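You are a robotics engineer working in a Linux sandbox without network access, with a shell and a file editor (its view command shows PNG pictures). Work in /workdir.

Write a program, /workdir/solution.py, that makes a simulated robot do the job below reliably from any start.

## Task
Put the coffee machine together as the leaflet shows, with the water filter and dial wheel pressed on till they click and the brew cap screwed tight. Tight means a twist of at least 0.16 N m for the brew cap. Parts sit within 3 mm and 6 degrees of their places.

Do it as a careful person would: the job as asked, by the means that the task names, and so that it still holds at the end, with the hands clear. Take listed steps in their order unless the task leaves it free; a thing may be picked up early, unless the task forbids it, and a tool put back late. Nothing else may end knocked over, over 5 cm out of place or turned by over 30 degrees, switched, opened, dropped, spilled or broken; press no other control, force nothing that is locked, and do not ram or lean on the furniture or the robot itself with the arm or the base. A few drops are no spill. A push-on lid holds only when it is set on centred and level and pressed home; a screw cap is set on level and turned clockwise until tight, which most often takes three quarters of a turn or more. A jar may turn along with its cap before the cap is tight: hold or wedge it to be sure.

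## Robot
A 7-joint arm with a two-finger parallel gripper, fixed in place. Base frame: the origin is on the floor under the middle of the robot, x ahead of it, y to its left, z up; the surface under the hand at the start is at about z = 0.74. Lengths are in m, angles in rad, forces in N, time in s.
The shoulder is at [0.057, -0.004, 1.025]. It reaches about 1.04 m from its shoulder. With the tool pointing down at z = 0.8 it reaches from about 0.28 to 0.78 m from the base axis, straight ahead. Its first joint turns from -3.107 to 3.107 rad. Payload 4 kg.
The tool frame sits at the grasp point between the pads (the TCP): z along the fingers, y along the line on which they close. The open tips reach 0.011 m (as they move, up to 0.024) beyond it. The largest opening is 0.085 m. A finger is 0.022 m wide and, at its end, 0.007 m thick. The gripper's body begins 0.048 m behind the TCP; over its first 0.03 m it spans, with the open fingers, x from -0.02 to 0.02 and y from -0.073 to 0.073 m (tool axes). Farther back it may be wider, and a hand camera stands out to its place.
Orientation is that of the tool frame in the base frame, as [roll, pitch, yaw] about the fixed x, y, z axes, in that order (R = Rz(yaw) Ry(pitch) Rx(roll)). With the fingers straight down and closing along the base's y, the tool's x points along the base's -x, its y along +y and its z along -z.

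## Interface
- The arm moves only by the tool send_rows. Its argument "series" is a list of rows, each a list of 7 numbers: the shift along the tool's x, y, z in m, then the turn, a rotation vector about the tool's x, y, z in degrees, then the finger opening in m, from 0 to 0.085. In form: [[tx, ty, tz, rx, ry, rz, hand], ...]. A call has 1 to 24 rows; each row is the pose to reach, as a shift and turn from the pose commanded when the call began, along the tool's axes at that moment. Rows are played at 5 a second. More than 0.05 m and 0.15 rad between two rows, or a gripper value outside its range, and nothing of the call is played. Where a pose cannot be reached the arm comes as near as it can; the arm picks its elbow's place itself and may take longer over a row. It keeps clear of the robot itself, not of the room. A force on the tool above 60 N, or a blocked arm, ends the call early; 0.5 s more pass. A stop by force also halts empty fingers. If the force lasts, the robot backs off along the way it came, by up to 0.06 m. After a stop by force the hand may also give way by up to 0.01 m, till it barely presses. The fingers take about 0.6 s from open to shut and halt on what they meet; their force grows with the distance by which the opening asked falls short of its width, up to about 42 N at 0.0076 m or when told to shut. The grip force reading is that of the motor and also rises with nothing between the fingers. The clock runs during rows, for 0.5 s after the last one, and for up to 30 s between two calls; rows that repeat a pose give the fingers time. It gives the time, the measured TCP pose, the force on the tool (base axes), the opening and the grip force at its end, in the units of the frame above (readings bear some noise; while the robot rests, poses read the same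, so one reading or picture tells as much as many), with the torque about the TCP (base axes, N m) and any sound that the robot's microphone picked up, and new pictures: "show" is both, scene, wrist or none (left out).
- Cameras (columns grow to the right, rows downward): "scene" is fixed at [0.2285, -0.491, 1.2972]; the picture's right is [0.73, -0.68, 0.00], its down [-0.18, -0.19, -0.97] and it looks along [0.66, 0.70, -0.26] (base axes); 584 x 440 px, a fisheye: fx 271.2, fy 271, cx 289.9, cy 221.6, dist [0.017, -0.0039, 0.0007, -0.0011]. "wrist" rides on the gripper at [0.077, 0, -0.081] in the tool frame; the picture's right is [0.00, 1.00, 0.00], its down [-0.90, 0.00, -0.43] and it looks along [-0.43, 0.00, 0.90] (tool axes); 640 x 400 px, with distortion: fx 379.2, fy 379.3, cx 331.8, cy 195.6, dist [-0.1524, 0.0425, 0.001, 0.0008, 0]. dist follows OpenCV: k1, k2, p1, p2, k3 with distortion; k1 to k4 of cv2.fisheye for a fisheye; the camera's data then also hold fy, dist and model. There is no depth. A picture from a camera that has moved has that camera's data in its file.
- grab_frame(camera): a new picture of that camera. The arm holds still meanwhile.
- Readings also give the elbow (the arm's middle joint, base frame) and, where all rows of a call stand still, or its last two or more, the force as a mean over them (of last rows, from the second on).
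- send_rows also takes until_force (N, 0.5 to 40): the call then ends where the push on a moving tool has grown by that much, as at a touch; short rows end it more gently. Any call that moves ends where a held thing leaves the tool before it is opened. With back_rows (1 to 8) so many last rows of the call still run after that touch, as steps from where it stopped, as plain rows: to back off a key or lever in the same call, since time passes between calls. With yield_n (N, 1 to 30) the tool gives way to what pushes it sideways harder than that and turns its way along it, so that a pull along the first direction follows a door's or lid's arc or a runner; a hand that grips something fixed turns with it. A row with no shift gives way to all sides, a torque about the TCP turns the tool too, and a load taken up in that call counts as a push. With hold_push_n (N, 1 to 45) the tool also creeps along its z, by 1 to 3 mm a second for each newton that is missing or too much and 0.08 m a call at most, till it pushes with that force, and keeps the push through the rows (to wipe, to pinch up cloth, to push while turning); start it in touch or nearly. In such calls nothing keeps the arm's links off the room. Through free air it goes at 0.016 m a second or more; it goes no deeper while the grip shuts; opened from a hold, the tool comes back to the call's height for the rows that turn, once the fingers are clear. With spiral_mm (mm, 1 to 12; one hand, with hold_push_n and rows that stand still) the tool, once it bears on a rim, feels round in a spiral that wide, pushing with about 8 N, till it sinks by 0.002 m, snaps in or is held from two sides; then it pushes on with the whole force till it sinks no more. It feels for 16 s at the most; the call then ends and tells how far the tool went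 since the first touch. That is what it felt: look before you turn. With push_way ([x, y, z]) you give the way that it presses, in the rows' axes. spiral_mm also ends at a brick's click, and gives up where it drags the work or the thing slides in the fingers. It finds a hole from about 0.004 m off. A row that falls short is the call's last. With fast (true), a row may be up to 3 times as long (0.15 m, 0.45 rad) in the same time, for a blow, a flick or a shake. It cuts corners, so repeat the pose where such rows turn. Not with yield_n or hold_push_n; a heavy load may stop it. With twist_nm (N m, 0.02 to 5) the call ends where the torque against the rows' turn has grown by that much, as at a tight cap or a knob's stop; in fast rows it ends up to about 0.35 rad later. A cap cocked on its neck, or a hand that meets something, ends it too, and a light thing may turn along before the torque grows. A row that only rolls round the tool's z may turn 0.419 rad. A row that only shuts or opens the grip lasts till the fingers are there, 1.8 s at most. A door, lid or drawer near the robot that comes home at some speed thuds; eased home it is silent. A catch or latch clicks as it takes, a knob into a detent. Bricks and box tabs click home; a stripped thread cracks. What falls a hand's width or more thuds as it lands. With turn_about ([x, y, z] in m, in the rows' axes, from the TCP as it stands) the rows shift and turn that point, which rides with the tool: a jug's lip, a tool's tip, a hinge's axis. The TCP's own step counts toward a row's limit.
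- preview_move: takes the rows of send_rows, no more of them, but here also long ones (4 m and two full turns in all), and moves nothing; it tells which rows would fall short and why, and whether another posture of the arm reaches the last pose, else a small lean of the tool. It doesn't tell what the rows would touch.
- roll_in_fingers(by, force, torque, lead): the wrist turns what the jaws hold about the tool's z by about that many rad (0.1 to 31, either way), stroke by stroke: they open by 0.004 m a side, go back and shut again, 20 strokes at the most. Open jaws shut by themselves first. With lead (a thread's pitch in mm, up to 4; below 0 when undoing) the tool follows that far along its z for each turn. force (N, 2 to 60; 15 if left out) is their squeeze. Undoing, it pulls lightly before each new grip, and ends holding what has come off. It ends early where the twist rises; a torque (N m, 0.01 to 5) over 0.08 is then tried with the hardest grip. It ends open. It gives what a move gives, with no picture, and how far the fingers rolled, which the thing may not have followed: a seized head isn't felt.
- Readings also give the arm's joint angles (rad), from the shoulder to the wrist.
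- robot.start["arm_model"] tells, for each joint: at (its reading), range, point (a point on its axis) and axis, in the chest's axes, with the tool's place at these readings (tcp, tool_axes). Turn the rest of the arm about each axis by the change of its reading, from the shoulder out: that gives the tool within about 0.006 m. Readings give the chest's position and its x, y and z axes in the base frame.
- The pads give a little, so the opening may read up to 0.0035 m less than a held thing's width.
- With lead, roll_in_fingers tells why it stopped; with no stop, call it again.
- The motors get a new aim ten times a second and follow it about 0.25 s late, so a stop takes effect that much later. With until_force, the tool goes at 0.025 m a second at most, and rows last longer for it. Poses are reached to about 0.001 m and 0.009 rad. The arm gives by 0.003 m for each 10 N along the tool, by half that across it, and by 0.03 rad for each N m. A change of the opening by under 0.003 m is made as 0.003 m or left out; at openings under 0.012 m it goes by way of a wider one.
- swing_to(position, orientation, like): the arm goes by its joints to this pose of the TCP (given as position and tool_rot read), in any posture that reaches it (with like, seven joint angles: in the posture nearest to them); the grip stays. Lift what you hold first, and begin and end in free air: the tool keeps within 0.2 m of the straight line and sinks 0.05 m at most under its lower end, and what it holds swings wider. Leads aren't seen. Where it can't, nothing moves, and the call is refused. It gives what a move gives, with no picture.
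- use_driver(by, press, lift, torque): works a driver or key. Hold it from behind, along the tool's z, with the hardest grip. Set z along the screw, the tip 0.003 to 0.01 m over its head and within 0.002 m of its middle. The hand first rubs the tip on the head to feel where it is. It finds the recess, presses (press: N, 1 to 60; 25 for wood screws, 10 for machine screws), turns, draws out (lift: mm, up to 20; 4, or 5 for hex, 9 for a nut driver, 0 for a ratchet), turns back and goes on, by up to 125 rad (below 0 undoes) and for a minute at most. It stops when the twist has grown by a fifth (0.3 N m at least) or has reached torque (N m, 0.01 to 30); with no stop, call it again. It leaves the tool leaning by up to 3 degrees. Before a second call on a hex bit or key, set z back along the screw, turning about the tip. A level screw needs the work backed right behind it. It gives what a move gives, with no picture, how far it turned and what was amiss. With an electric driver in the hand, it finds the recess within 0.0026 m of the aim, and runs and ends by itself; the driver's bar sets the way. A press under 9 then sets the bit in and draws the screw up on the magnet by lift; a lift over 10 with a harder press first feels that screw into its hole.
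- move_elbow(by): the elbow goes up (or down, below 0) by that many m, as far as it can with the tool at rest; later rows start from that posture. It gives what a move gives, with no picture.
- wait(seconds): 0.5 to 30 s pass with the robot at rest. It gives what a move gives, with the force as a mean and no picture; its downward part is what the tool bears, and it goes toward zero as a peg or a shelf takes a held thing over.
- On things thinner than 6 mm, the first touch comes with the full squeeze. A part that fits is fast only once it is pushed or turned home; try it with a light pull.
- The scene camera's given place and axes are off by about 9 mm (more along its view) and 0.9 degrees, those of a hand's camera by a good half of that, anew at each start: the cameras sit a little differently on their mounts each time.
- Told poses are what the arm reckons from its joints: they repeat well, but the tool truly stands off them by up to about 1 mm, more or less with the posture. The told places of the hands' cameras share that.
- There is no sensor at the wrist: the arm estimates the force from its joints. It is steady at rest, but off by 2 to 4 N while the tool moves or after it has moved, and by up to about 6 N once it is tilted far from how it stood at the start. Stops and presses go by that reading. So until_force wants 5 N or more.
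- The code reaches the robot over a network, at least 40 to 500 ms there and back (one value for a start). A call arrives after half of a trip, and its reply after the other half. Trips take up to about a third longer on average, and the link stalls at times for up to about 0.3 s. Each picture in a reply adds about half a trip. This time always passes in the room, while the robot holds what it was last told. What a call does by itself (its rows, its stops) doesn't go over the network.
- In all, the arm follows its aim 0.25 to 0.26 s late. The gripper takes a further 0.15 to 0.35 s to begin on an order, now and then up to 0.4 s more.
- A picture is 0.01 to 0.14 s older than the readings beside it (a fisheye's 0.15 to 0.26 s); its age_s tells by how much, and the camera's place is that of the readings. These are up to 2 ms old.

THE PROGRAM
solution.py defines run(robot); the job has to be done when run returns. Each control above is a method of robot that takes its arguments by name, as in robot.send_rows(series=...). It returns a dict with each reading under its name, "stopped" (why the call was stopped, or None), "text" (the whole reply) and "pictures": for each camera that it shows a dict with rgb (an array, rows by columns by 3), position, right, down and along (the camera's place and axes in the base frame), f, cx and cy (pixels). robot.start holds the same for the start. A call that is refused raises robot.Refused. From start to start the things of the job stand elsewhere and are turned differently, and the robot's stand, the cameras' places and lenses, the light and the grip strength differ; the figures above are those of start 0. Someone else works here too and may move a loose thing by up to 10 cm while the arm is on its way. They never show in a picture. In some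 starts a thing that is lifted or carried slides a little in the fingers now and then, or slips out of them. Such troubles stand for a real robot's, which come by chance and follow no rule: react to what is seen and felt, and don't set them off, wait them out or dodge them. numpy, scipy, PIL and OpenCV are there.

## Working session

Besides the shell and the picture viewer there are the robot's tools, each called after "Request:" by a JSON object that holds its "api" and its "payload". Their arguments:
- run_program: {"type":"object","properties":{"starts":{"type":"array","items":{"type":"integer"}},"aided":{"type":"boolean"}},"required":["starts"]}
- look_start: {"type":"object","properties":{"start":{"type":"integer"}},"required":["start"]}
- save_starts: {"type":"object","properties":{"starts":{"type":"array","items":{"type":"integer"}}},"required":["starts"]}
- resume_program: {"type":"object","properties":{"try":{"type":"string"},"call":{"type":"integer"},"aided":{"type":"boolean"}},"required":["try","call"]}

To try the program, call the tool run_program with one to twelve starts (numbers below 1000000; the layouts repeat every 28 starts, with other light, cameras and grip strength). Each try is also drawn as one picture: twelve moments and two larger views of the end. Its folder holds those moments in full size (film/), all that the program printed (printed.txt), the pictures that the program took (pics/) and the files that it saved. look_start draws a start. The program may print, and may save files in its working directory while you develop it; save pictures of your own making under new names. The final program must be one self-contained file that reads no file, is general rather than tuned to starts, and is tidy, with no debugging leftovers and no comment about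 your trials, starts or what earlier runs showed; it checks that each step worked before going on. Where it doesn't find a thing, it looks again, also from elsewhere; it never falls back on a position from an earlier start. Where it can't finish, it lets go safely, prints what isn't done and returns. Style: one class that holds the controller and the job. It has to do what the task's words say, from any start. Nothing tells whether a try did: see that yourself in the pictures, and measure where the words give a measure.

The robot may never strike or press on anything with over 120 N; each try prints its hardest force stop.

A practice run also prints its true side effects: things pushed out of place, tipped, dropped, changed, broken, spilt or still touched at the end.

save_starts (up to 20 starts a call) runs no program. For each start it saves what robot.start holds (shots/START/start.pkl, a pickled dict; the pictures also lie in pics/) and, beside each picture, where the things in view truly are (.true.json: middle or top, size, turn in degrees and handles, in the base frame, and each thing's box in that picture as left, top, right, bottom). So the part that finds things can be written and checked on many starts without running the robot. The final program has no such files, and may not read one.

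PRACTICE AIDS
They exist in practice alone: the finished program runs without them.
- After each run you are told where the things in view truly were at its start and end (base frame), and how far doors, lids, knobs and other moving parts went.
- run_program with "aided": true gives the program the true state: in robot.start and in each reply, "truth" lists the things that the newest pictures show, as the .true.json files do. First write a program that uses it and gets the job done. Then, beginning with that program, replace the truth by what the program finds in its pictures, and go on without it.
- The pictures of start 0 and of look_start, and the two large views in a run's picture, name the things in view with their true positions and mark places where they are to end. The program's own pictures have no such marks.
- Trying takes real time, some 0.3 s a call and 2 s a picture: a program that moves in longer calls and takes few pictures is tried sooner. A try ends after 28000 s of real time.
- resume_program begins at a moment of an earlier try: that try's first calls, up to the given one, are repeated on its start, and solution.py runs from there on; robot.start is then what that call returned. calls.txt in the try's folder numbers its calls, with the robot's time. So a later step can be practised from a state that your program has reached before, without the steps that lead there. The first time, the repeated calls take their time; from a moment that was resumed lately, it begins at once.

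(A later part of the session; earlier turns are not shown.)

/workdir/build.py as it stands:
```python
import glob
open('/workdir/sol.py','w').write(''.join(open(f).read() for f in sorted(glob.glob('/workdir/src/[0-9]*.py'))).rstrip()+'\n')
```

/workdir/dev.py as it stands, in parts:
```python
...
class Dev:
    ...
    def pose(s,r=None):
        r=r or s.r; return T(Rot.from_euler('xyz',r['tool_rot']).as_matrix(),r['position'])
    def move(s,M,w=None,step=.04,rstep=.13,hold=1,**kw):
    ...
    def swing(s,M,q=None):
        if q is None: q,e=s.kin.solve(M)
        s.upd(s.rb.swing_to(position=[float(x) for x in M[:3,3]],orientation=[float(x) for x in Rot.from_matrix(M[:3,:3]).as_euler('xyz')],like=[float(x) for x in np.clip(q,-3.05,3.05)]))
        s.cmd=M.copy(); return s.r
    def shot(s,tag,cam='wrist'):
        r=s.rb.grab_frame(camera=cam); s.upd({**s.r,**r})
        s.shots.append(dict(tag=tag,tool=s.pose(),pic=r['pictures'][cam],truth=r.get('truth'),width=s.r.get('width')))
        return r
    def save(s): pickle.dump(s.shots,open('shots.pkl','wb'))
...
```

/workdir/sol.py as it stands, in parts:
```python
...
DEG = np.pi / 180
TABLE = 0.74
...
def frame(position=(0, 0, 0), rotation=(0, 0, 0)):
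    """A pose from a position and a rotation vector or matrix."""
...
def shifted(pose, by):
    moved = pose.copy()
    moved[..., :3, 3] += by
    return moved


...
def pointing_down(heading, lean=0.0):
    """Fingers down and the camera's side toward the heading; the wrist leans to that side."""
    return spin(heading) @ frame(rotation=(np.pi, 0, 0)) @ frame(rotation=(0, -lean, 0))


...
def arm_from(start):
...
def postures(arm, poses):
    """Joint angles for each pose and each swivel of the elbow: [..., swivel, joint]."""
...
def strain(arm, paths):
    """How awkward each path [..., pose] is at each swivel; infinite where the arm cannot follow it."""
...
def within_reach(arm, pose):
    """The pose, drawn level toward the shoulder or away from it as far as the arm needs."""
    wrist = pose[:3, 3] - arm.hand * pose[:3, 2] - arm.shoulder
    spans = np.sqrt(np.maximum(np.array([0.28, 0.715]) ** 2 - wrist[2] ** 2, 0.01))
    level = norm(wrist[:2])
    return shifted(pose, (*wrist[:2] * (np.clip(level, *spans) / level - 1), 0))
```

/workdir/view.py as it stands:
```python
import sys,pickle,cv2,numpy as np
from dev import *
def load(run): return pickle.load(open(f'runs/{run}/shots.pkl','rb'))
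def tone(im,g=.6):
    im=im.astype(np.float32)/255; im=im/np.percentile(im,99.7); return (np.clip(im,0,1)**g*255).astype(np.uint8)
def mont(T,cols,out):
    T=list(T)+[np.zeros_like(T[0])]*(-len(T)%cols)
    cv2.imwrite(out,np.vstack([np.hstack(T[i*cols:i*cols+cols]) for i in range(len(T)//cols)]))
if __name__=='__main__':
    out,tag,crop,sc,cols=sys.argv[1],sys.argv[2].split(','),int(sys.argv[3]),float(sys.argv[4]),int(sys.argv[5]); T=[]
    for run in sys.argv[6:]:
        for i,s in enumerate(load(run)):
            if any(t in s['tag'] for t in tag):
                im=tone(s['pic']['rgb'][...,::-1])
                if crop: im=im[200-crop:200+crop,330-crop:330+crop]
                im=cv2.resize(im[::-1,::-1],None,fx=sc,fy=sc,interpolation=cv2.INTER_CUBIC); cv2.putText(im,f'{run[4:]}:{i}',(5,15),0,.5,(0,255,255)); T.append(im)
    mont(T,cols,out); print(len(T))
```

View /workdir/start0/pics/000_scene.png

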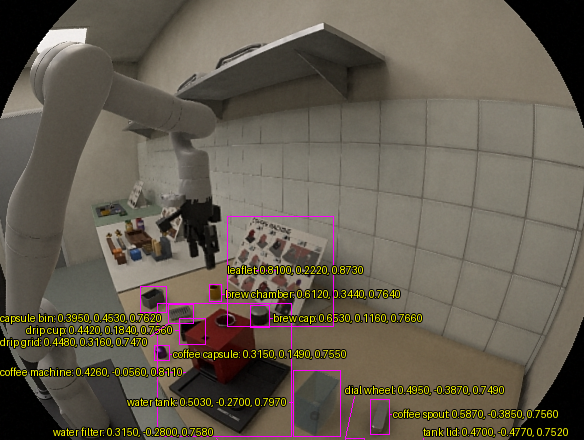

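```bash
cd /workdir && cat tab.py && python3 tab.py | head -60; ls runs/*; cat shots/0/pics/*wrist*.true.json | head -50; python3 -c "
import pickle
s=pickle.load(open('shots/0/start.pkl','rb'))
print(s.keys()); print(s['text']); print(s['arm_model'])
"
```

```text
import json,pickle,glob,os
for s in range(28):
    if not os.path.exists(f'shots/{s}'): continue
    d=pickle.load(open(f'shots/{s}/start.pkl','rb'))
    th={}
    keys=set()
    for c in ('scene','wrist'):
        j=json.load(open(f'shots/{s}/pics/000_{c}.true.json'))
        for t in j['things']: th[t['name']]=t; keys|=set(t)
    print('==',s,d['position'],d['pictures']['scene']['position'],d['chest position'],keys-{'name','centre','size','yaw','tilt','foot_top_z','box'})
    for n in sorted(th):
        t=th[n]; print('   %-15s'%n,t['centre'],t['size'],t['yaw'],t['tilt'],t['foot_top_z'])
== 0 [0.4558, 0.0618, 1.0433] [ 0.2285 -0.491   1.2972] [0.0001, -0.0001, 1.0247] set()
   brew cap        [0.653, 0.116, 0.766] [0.06, 0.06, 0.052] 59.0 0 [0.74, 0.792]
   brew chamber    [0.612, 0.344, 0.764] [0.044, 0.044, 0.048] -76.0 0 [0.74, 0.788]
   capsule bin     [0.395, 0.453, 0.762] [0.056, 0.087, 0.045] 109.0 0 [0.74, 0.785]
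   coffee capsule  [0.315, 0.149, 0.755] [0.032, 0.032, 0.03] 47.0 0 [0.74, 0.77]
   coffee machine  [0.426, -0.056, 0.811] [0.22, 0.232, 0.143] -71.0 0 [0.74, 0.883]
   coffee spout    [0.587, -0.385, 0.756] [0.024, 0.078, 0.032] 112.0 0 [0.74, 0.772]
   dial wheel      [0.495, -0.387, 0.749] [0.032, 0.032, 0.019] 15.0 0 [0.74, 0.759]
   drip cup        [0.442, 0.184, 0.756] [0.058, 0.08, 0.032] -113.0 0 [0.74, 0.772]
   drip grid       [0.448, 0.316, 0.747] [0.058, 0.08, 0.014] 79.0 0 [0.74, 0.754]
   leaflet         [0.81, 0.222, 0.873] [0.42, 0.193, 0.265] -91.0 0 [0.74, 1.005]
   tank lid        [0.47, -0.477, 0.752] [0.085, 0.058, 0.025] 119.0 0 [0.74, 0.765]
   water filter    [0.315, -0.28, 0.758] [0.036, 0.036, 0.099] -76.0 90 [0.74, 0.776]
   water tank      [0.503, -0.27, 0.797] [0.085, 0.058, 0.115] 11.0 0 [0.74, 0.855]
== 1 [0.4999, -0.2077, 1.0409] [ 0.2262 -0.4893  1.2973] [0.0, -0.0001, 1.0248] set()
   brew cap        [0.398, 0.184, 0.766] [0.06, 0.06, 0.052] -107.0 0 [0.74, 0.792]
   brew chamber    [0.479, 0.336, 0.764] [0.044, 0.044, 0.048] -34.0 0 [0.74, 0.788]
   capsule bin     [0.369, 0.041, 0.762] [0.056, 0.087, 0.045] 167.0 0 [0.74, 0.785]
   coffee machine  [0.497, -0.137, 0.811] [0.22, 0.232, 0.143] -90.0 0 [0.74, 0.883]
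   coffee spout    [0.515, -0.382, 0.756] [0.024, 0.078, 0.032] -78.0 0 [0.74, 0.772]
   dial wheel      [0.34, -0.311, 0.749] [0.032, 0.032, 0.019] -142.0 0 [0.74, 0.759]
   drip cup        [0.644, 0.321, 0.756] [0.058, 0.08, 0.032] -122.0 0 [0.74, 0.772]
   drip grid       [0.632, 0.043, 0.747] [0.058, 0.08, 0.014] 81.0 0 [0.74, 0.754]
   tank lid        [0.751, -0.289, 0.752] [0.085, 0.058, 0.025] -9.0 0 [0.74, 0.765]
   water filter    [0.646, -0.386, 0.758] [0.036, 0.036, 0.099] -62.0 90 [0.74, 0.776]
   water tank      [0.521, -0.513, 0.797] [0.085, 0.058, 0.115] 17.0 0 [0.74, 0.855]
== 2 [0.4393, -0.1364, 1.0615] [ 0.057  -0.493   1.4526] [-0.0, -0.0, 1.0249] set()
   brew cap        [0.554, 0.16, 0.766] [0.06, 0.06, 0.052] 59.0 0 [0.74, 0.792]
   brew chamber    [0.692, -0.053, 0.764] [0.044, 0.044, 0.048] 136.0 0 [0.74, 0.788]
   capsule bin     [0.346, 0.097, 0.762] [0.056, 0.087, 0.045] 118.0 0 [0.74, 0.785]
   coffee capsule  [0.31, 0.273, 0.755] [0.032, 0.032, 0.03] 119.0 0 [0.74, 0.77]
   coffee machine  [0.463, -0.083, 0.811] [0.22, 0.232, 0.143] -90.0 0 [0.74, 0.883]
   coffee spout    [0.306, -0.105, 0.756] [0.024, 0.078, 0.032] 14.0 0 [0.74, 0.772]
   dial wheel      [0.337, -0.334, 0.749] [0.032, 0.032, 0.019] -116.0 0 [0.74, 0.759]
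   drip cup        [0.611, 0.341, 0.756] [0.058, 0.08, 0.032] -16.0 0 [0.74, 0.772]
   drip grid       [0.388, 0.228, 0.747] [0.058, 0.08, 0.014] -20.0 0 [0.74, 0.754]
   tank lid        [0.58, -0.417, 0.752] [0.085, 0.058, 0.025] 150.0 0 [0.74, 0.765]
   water filter    [0.632, -0.18, 0.758] [0.036, 0.036, 0.099] -96.0 90 [0.74, 0.776]
   water tank      [0.599, -0.312, 0.797] [0.085, 0.058, 0.115] -5.0 0 [0.74, 0.855]
== 3 [0.4165, 0.1218, 1.0331] [ 0.2158 -0.4879  1.3003] [-0.0001, -0.0, 1.0248] set()
   brew cap        [0.134, 0.631, 0.766] [0.06, 0.06, 0.052] -26.0 0 [0.74, 0.792]
   capsule bin     [0.035, 0.515, 0.762] [0.056, 0.087, 0.045] 66.0 0 [0.74, 0.785]
   coffee capsule  [0.239, 0.708, 0.755] [0.032, 0.032, 0.03] -166.0 0 [0.74, 0.77]
   coffee machine  [0.34, 0.408, 0.811] [0.22, 0.232, 0.143] -42.0 0 [0.74, 0.883]
   coffee spout    [0.473, 0.28, 0.756] [0.024, 0.078, 0.032] -112.0 0 [0.74, 0.772]
   dial wheel      [0.619, 0.274, 0.749] [0.032, 0.032, 0.019] -9.0 0 [0.74, 0.759]
   drip cup        [0.173, 0.49, 0.756] [0.058, 0.08, 0.032] -18.0 0 [0.74, 0.772]
   drip grid       [0.0, 0.649, 0.747] [0.058, 0.08, 0.014] -34.0 0 [0.74, 0.754]
   tank lid        [0.688, 0.098, 0.752] [0.085, 0.058, 0.025] -179.0 0 [0.74, 0.765]
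   water filter    [0.538, 0.218, 0.758] [0.036, 0.036, 0.099] -125.0 90 [0.74, 0.776]
   water tank      [0.603, 0.398, 0.797] [0.085, 0.058, 0.115] -150.0 0 [0.74, 0.855]
== 4 [0.1526, 0.3438, 1.0964] [0.0582 0.504  1.4515] [0.0, 0.0001, 1.0248] set()
   brew cap        [0.041, 0.508, 0.766] [0.06, 0.06, 0.052] -162.0 0 [0.74, 0.792]
   brew chamber    [0.191, 0.537, 0.764] [0.044, 0.044, 0.048] 135.0 0 [0.74, 0.788]
   capsule bin     [0.139, 0.412, 0.762] [0.056, 0.087, 0.045] -84.0 0 [0.74, 0.785]
   coffee capsule  [0.047, 0.647, 0.755] [0.032, 0.032, 0.03] 72.0 0 [0.74, 0.77]
   coffee machine  [0.428, 0.418, 0.811] [0.22, 0.232, 0.143] 45.0 0 [0.74, 0.883]
   coffee spout    [0.555, 0.278, 0.756] [0.024, 0.078, 0.032] 179.0 0 [0.74, 0.772]
   dial wheel      [0.673, 0.119, 0.749] [0.032, 0.032, 0.019] 0.0 0 [0.74, 0.759]
   drip cup        [0.289, 0.658, 0.756] [0.058, 0.08, 0.032] -170.0 0 [0.74, 0.772]
runs/002_start1:
pics

runs/004_start0:
calls.txt
film
film.png
pics
printed.txt
solution.py

runs/005_start16:
calls.txt
film
film.png
pics
printed.txt
shots.pkl
solution.py

runs/005_start5:
calls.txt
film
film.png
pics
printed.txt
shots.pkl
solution.py

runs/006_start17:
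calls.txt
film
film.png
pics
printed.txt
shots.pkl
solution.py
{"time_s": 0.0, "things": [{"name": "coffee machine", "centre": [0.426, -0.056, 0.811], "size": [0.22, 0.232, 0.143], "yaw": -71.0, "tilt": 0, "foot_top_z": [0.74, 0.883], "box": [49, -29, 351, 237]}, {"name": "capsule bin", "centre": [0.395, 0.453, 0.762], "size": [0.056, 0.087, 0.045], "yaw": 109.0, "tilt": 0, "foot_top_z": [0.74, 0.785], "box": [664, 33, 671, 91]}, {"name": "drip cup", "centre": [0.442, 0.184, 0.756], "size": [0.058, 0.08, 0.032], "yaw": -113.0, "tilt": 0, "foot_top_z": [0.74, 0.772], "box": [403, 40, 502, 143]}, {"name": "drip grid", "centre": [0.448, 0.316, 0.747], "size": [0.058, 0.08, 0.014], "yaw": 79.0, "tilt": 0, "foot_top_z": [0.74, 0.754], "box": [528, 54, 612, 144]}, {"name": "water tank", "centre": [0.503, -0.27, 0.797], "size": [0.085, 0.058, 0.115], "yaw": 11.0, "tilt": 0, "foot_top_z": [0.74, 0.855], "box": [-8, 108, 77, 231]}, {"name": "tank lid", "centre": [0.47, -0.477, 0.752], "size": [0.085, 0.058, 0.025], "yaw": 119.0, "tilt": 0, "foot_top_z": [0.74, 0.765]}, {"name": "brew chamber", "centre": [0.612, 0.344, 0.764], "size": [0.044, 0.044, 0.048], "yaw": -76.0, "tilt": 0, "foot_top_z": [0.74, 0.788], "box": [536, 216, 592, 270]}, {"name": "coffee capsule", "centre": [0.315, 0.149, 0.755], "size": [0.032, 0.032, 0.03], "yaw": 47.0, "tilt": 0, "foot_top_z": [0.74, 0.77]}, {"name": "coffee spout", "centre": [0.587, -0.385, 0.756], "size": [0.024, 0.078, 0.032], "yaw": 112.0, "tilt": 0, "foot_top_z": [0.74, 0.772], "box": [-8, 224, 6, 246]}, {"name": "water filter", "centre": [0.315, -0.28, 0.758], "size": [0.036, 0.036, 0.099], "yaw": -76.0, "tilt": 90, "foot_top_z": [0.74, 0.776]}, {"name": "brew cap", "centre": [0.653, 0.116, 0.766], "size": [0.06, 0.06, 0.052], "yaw": 59.0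, "tilt": 0, "foot_top_z": [0.74, 0.792], "box": [346, 241, 400, 305]}, {"name": "dial wheel", "centre": [0.495, -0.387, 0.749], "size": [0.032, 0.032, 0.019], "yaw": 15.0, "tilt": 0, "foot_top_z": [0.74, 0.759]}, {"name": "leaflet", "centre": [0.81, 0.222, 0.873], "size": [0.42, 0.193, 0.265], "yaw": -91.0, "tilt": 0, "foot_top_z": [0.74, 1.005], "box": [280, 291, 623, 421]}]}dict_keys(['stopped', 'text', 't', 'position', 'tool_rot', 'force', 'moment', 'width', 'grasp_force', 'joint angles', 'elbow', 'chest position', 'chest axes', 'pictures', 'arm_model'])
t: 0.0
position: [0.4558, 0.0618, 1.0433]
tool_rot: [-3.14, 0.002, 3.142]
force: [0.0, 0.0, 0.0]
moment: [0.0, 0.0, 0.0]
width: 0.0852
grasp_force: 0.0
joint angles: [-0.646, 0.478, -1.22, 1.576, 0.456, 1.407, 2.529]
elbow: [0.204, -0.121, 1.4011]
chest position: [0.0001, -0.0001, 1.0247]
chest axes: [[1.0, -0.0002, 0.0], [0.0002, 1.0, 0.0], [0.0, 0.0, 1.0]]
{'at': [-0.64577, 0.4777, -1.21911, 1.57568, 0.45553, 1.40708, 2.52898], 'range': [[-3.05433, 3.05433], [-2.19911, 2.19911], [-3.05433, 3.05433], [0.03491, 2.53073], [-3.05433, 3.05433], [-2.04204, 2.04204], [-3.05433, 3.05433]], 'point': [[0.06, 0.0, -0.1284], [0.0568, -0.0043, 0.0], [0.1302, -0.0676, 0.1868], [0.2045, -0.1209, 0.3764], [0.3699, 0.0023, 0.3452], [0.4553, 0.0625, 0.328], [0.4555, 0.0623, 0.1605]], 'axis': [[0.0, 0.0, 1.0], [0.6018, 0.7986, 0.0], [-0.3672, 0.2767, -0.888], [-0.4585, 0.7768, 0.4317], [-0.8074, -0.567, 0.1628], [-0.5751, 0.8181, -0.0027], [-0.0017, 0.0021, 1.0]], 'slides': [False, False, False, False, False, False, False], 'tcp': [0.4557, 0.062, 0.0185], 'tool_axes': [[-1.0, -0.0001, -0.0017], [-0.0001, 1.0, -0.0021], [0.0017, -0.0021, -1.0]]}Traceback (most recent call last):
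  File "/workdir/tab.py", line 12, in <module>
    t=th[n]; print('   %-15s'%n,t['centre'],t['size'],t['yaw'],t['tilt'],t['foot_top_z'])
             ~~~~~^^^^^^^^^^^^^^^^^^^^^^^^^^^^^^^^^^^^^^^^^^^^^^^^^^^^^^^^^^^^^^^^^^^^^^^
BrokenPipeError: [Errno 32] Broken pipe
```

View /workdir/lay0.png

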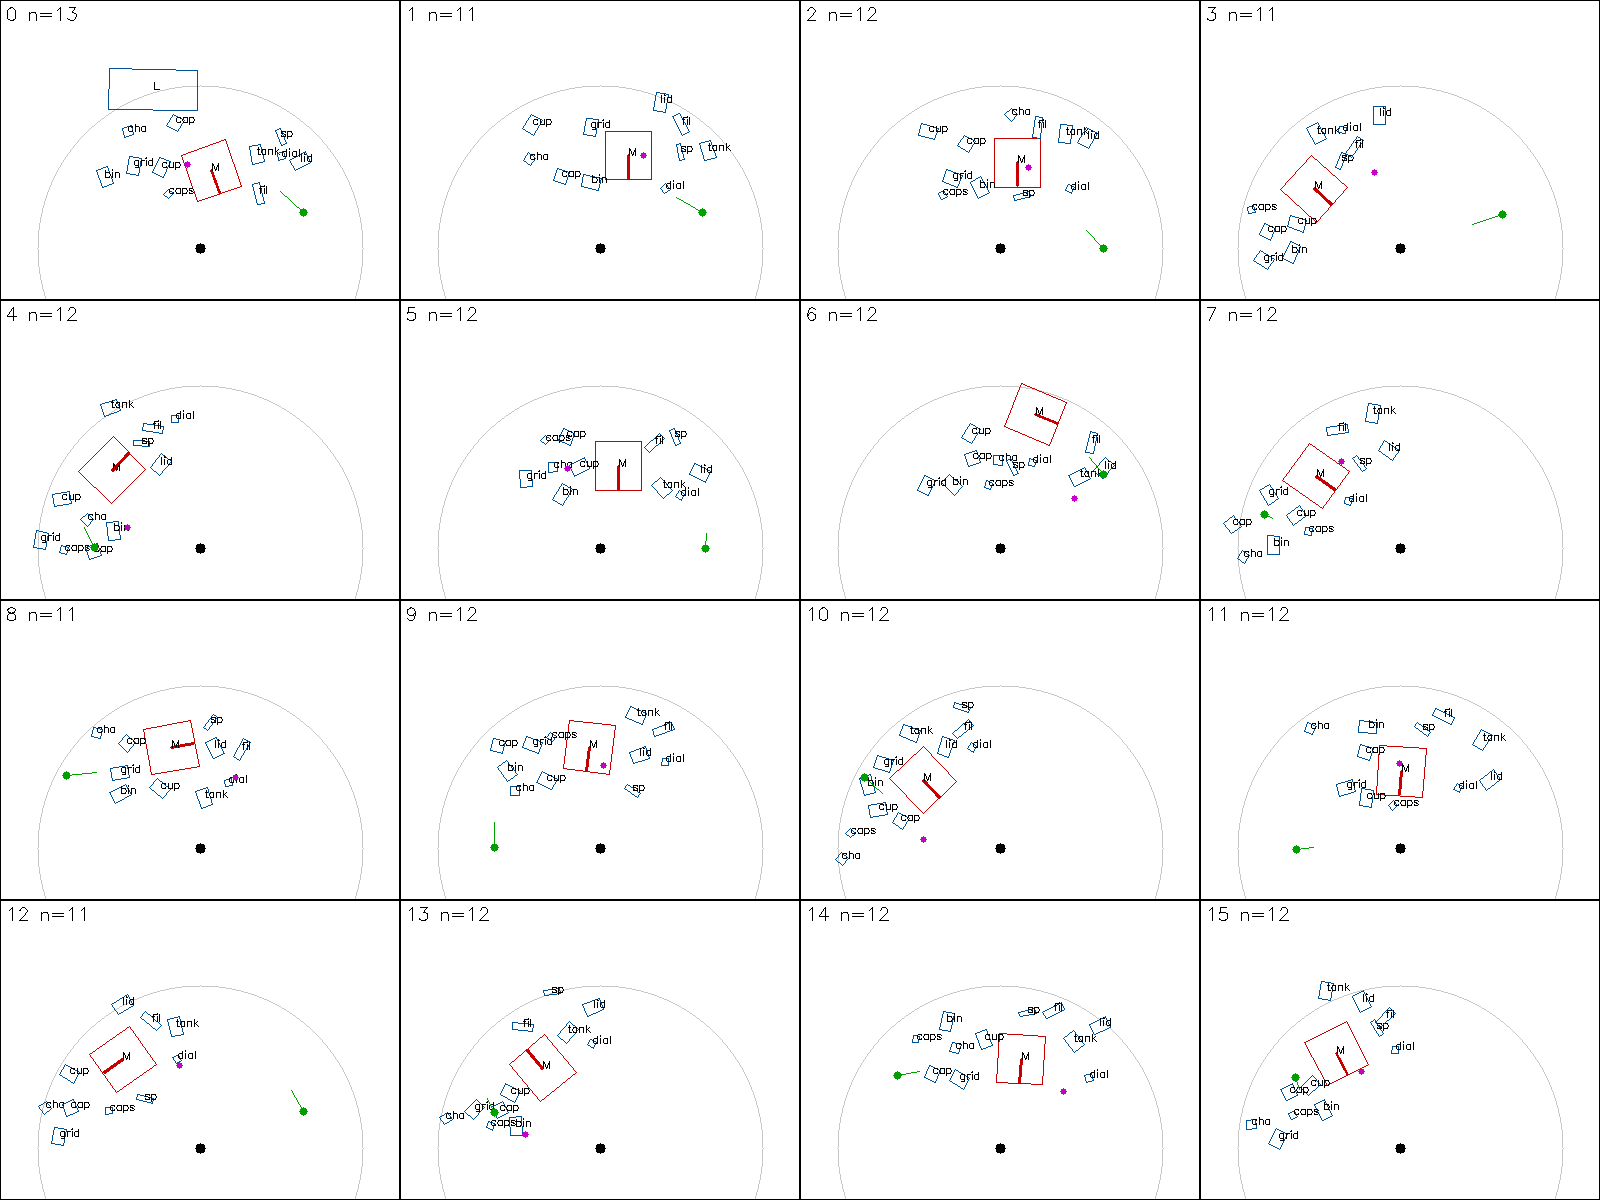

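```bash
cd /workdir && python3 -c "
import view as V
for r in ('005_start16','005_start5','006_start17'):
    S=V.load(r); print(r,[(i,s['tag']) for i,s in enumerate(S)])
"; python3 view.py a.png machine 0 0.62 4 006_start17
```

```text
005_start16 [(0, 'coffee machine'), (1, 'coffee machine'), (2, 'coffee machine'), (3, 'coffee machine'), (4, 'coffee machine'), (5, 'coffee machine'), (6, 'coffee machine'), (7, 'coffee machine'), (8, 'coffee machine'), (9, 'coffee machine'), (10, 'coffee machine'), (11, 'coffee machine'), (12, 'coffee machine'), (13, 'coffee machine'), (14, 'coffee machine'), (15, 'capsule bin'), (16, 'capsule bin'), (17, 'capsule bin'), (18, 'drip cup'), (19, 'drip cup'), (20, 'drip cup'), (21, 'drip grid'), (22, 'drip grid'), (23, 'drip grid'), (24, 'drip grid'), (25, 'drip grid'), (26, 'drip grid'), (27, 'water tank'), (28, 'water tank'), (29, 'water tank'), (30, 'water tank'), (31, 'tank lid'), (32, 'tank lid'), (33, 'tank lid'), (34, 'tank lid'), (35, 'tank lid'), (36, 'brew chamber'), (37, 'coffee capsule'), (38, 'coffee capsule'), (39, 'coffee capsule'), (40, 'coffee capsule'), (41, 'coffee capsule'), (42, 'coffee spout'), (43, 'brew cap'), (44, 'brew cap'), (45, 'brew cap'), (46, 'dial wheel')]
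005_start5 [(0, 'coffee machine'), (1, 'coffee machine'), (2, 'coffee machine'), (3, 'coffee machine'), (4, 'coffee machine'), (5, 'coffee machine'), (6, 'coffee machine'), (7, 'coffee machine'), (8, 'coffee machine'), (9, 'coffee machine'), (10, 'coffee machine'), (11, 'coffee machine'), (12, 'coffee machine'), (13, 'coffee machine'), (14, 'coffee machine'), (15, 'coffee machine'), (16, 'capsule bin'), (17, 'capsule bin'), (18, 'capsule bin'), (19, 'capsule bin'), (20, 'capsule bin'), (21, 'capsule bin'), (22, 'drip cup'), (23, 'drip grid'), (24, 'drip grid'), (25, 'drip grid'), (26, 'drip grid'), (27, 'drip grid'), (28, 'drip grid'), (29, 'water tank'), (30, 'water tank'), (31, 'water tank'), (32, 'water tank'), (33, 'tank lid'), (34, 'tank lid'), (35, 'tank lid'), (36, 'tank lid'), (37, 'brew chamber'), (38, 'brew chamber'), (39, 'brew chamber'), (40, 'brew chamber'), (41, 'brew chamber'), (42, 'brew chamber'), (43, 'brew chamber'), (44, 'coffee capsule'), (45, 'coffee capsule'), (46, 'coffee capsule'), (47, 'coffee spout'), (48, 'coffee spout'), (49, 'coffee spout'), (50, 'brew cap'), (51, 'brew cap'), (52, 'brew cap'), (53, 'dial wheel'), (54, 'dial wheel')]
006_start17 [(0, 'coffee machine'), (1, 'coffee machine'), (2, 'coffee machine'), (3, 'coffee machine'), (4, 'coffee machine'), (5, 'coffee machine'), (6, 'coffee machine'), (7, 'coffee machine'), (8, 'water filter'), (9, 'coffee spout'), (10, 'coffee spout'), (11, 'coffee spout'), (12, 'coffee spout'), (13, 'coffee spout'), (14, 'coffee spout'), (15, 'coffee spout'), (16, 'dial wheel'), (17, 'dial wheel'), (18, 'dial wheel'), (19, 'dial wheel')]
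8
```

View /workdir/a.png

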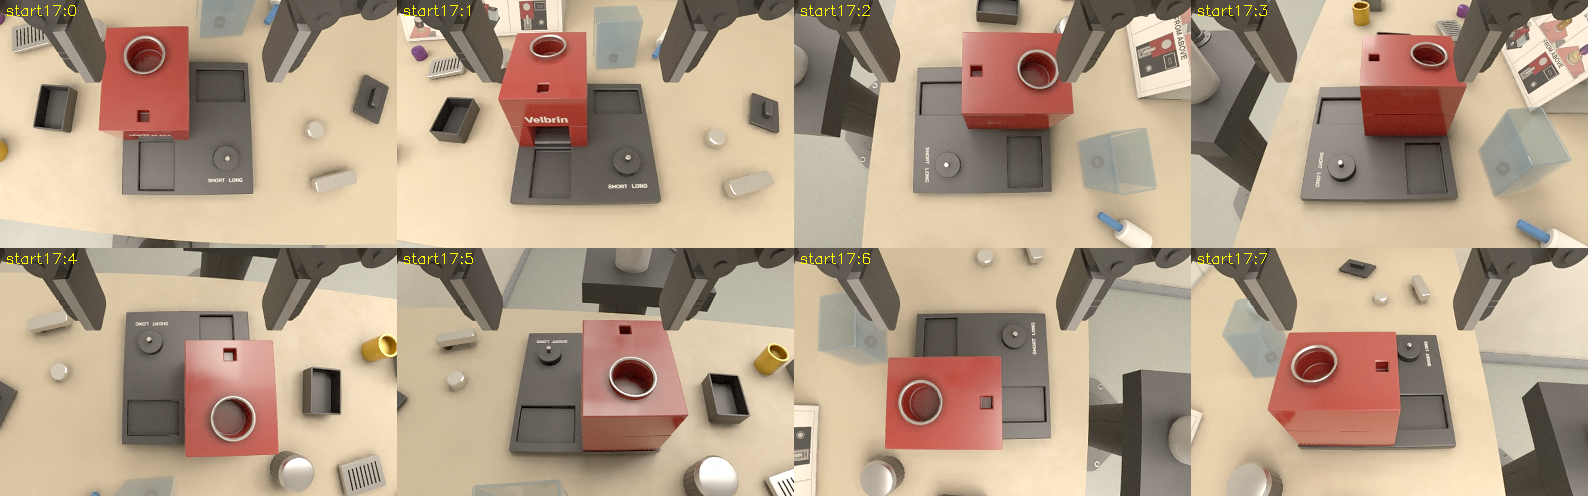

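```bash
cd /workdir && cat > solution.py <<'EOF'
import sys,time,pickle; sys.path.insert(0,'/workdir')
from sol import *
import dev
NOM=frame(dev.CAMP,Rotation.from_matrix(dev.CAMR).as_matrix())
SIGHT=18*DEG
def looking_at(target,heading,slant,span):
    tool=pointing_down(heading,slant-SIGHT)
    return shifted(tool,target-tool[:3,:3]@(NOM[:3,3]+span*np.array([-np.sin(SIGHT),0,np.cos(SIGHT)])))
def run(robot):
    t0=time.time()
    d=dev.Dev(robot); arm=arm_from(robot.start)
    def go(M,tag):
        M=within_reach(arm,M); c=strain(arm,M[None]); k=c.argmin()
        if not np.isfinite(c[k]): print('skip'); return
        q=postures(arm,M)[k]; t=d.r['t']
        try: d.swing(M,q)
        except robot.Refused as e: print('refused',e); return
        p0=d.pose()
        d.shot(tag); d.shots[-1]['q']=d.r['joint angles']
        print(tag,'%.1f'%(d.r['t']-t),np.round(q,2),np.round(np.array(d.r['joint angles'])-q,2),np.round((d.pose()-M)[:3,3]*1e3,1),np.round((d.pose()-p0)[:3,3]*1e3,1),M[:3,3].round(2),d.r['stopped'])
    d.move(shifted(d.cmd,(0,0,max(0,1.1-d.cmd[2,3]))))
    b=np.arctan2(*(d.cmd[:2,3]-arm.shoulder[:2])[::-1])
    def ring(a): return looking_at(np.array([arm.shoulder[0]+.52*np.cos(a),arm.shoulder[1]+.52*np.sin(a),TABLE]),a+np.pi/2,0,.46)
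    for a in np.arange(b,-60*DEG,-50*DEG):
        M=ring(a); d.swing(M,postures(arm,M)[0])
    for a in range(-80,121,20): go(ring(a*DEG),'ring%d'%a)
    m=d.truth['coffee machine']; c=np.array([*m['centre'][:2],TABLE+.05]); b=np.arctan2(*(c[:2]-arm.shoulder[:2])[::-1])
    for a in np.arange(90*DEG,b,-50*DEG):
        M=ring(a); d.swing(M,postures(arm,M)[0])
    for h,s in ((140,35),(80,5),(20,30),(-30,5),(-85,35),(-140,10)): go(looking_at(c,b+h*DEG,s*DEG,.37),'cal')
    d.save(); print(time.time()-t0)
EOF
python3 build.py
```

```text
(no output)
```

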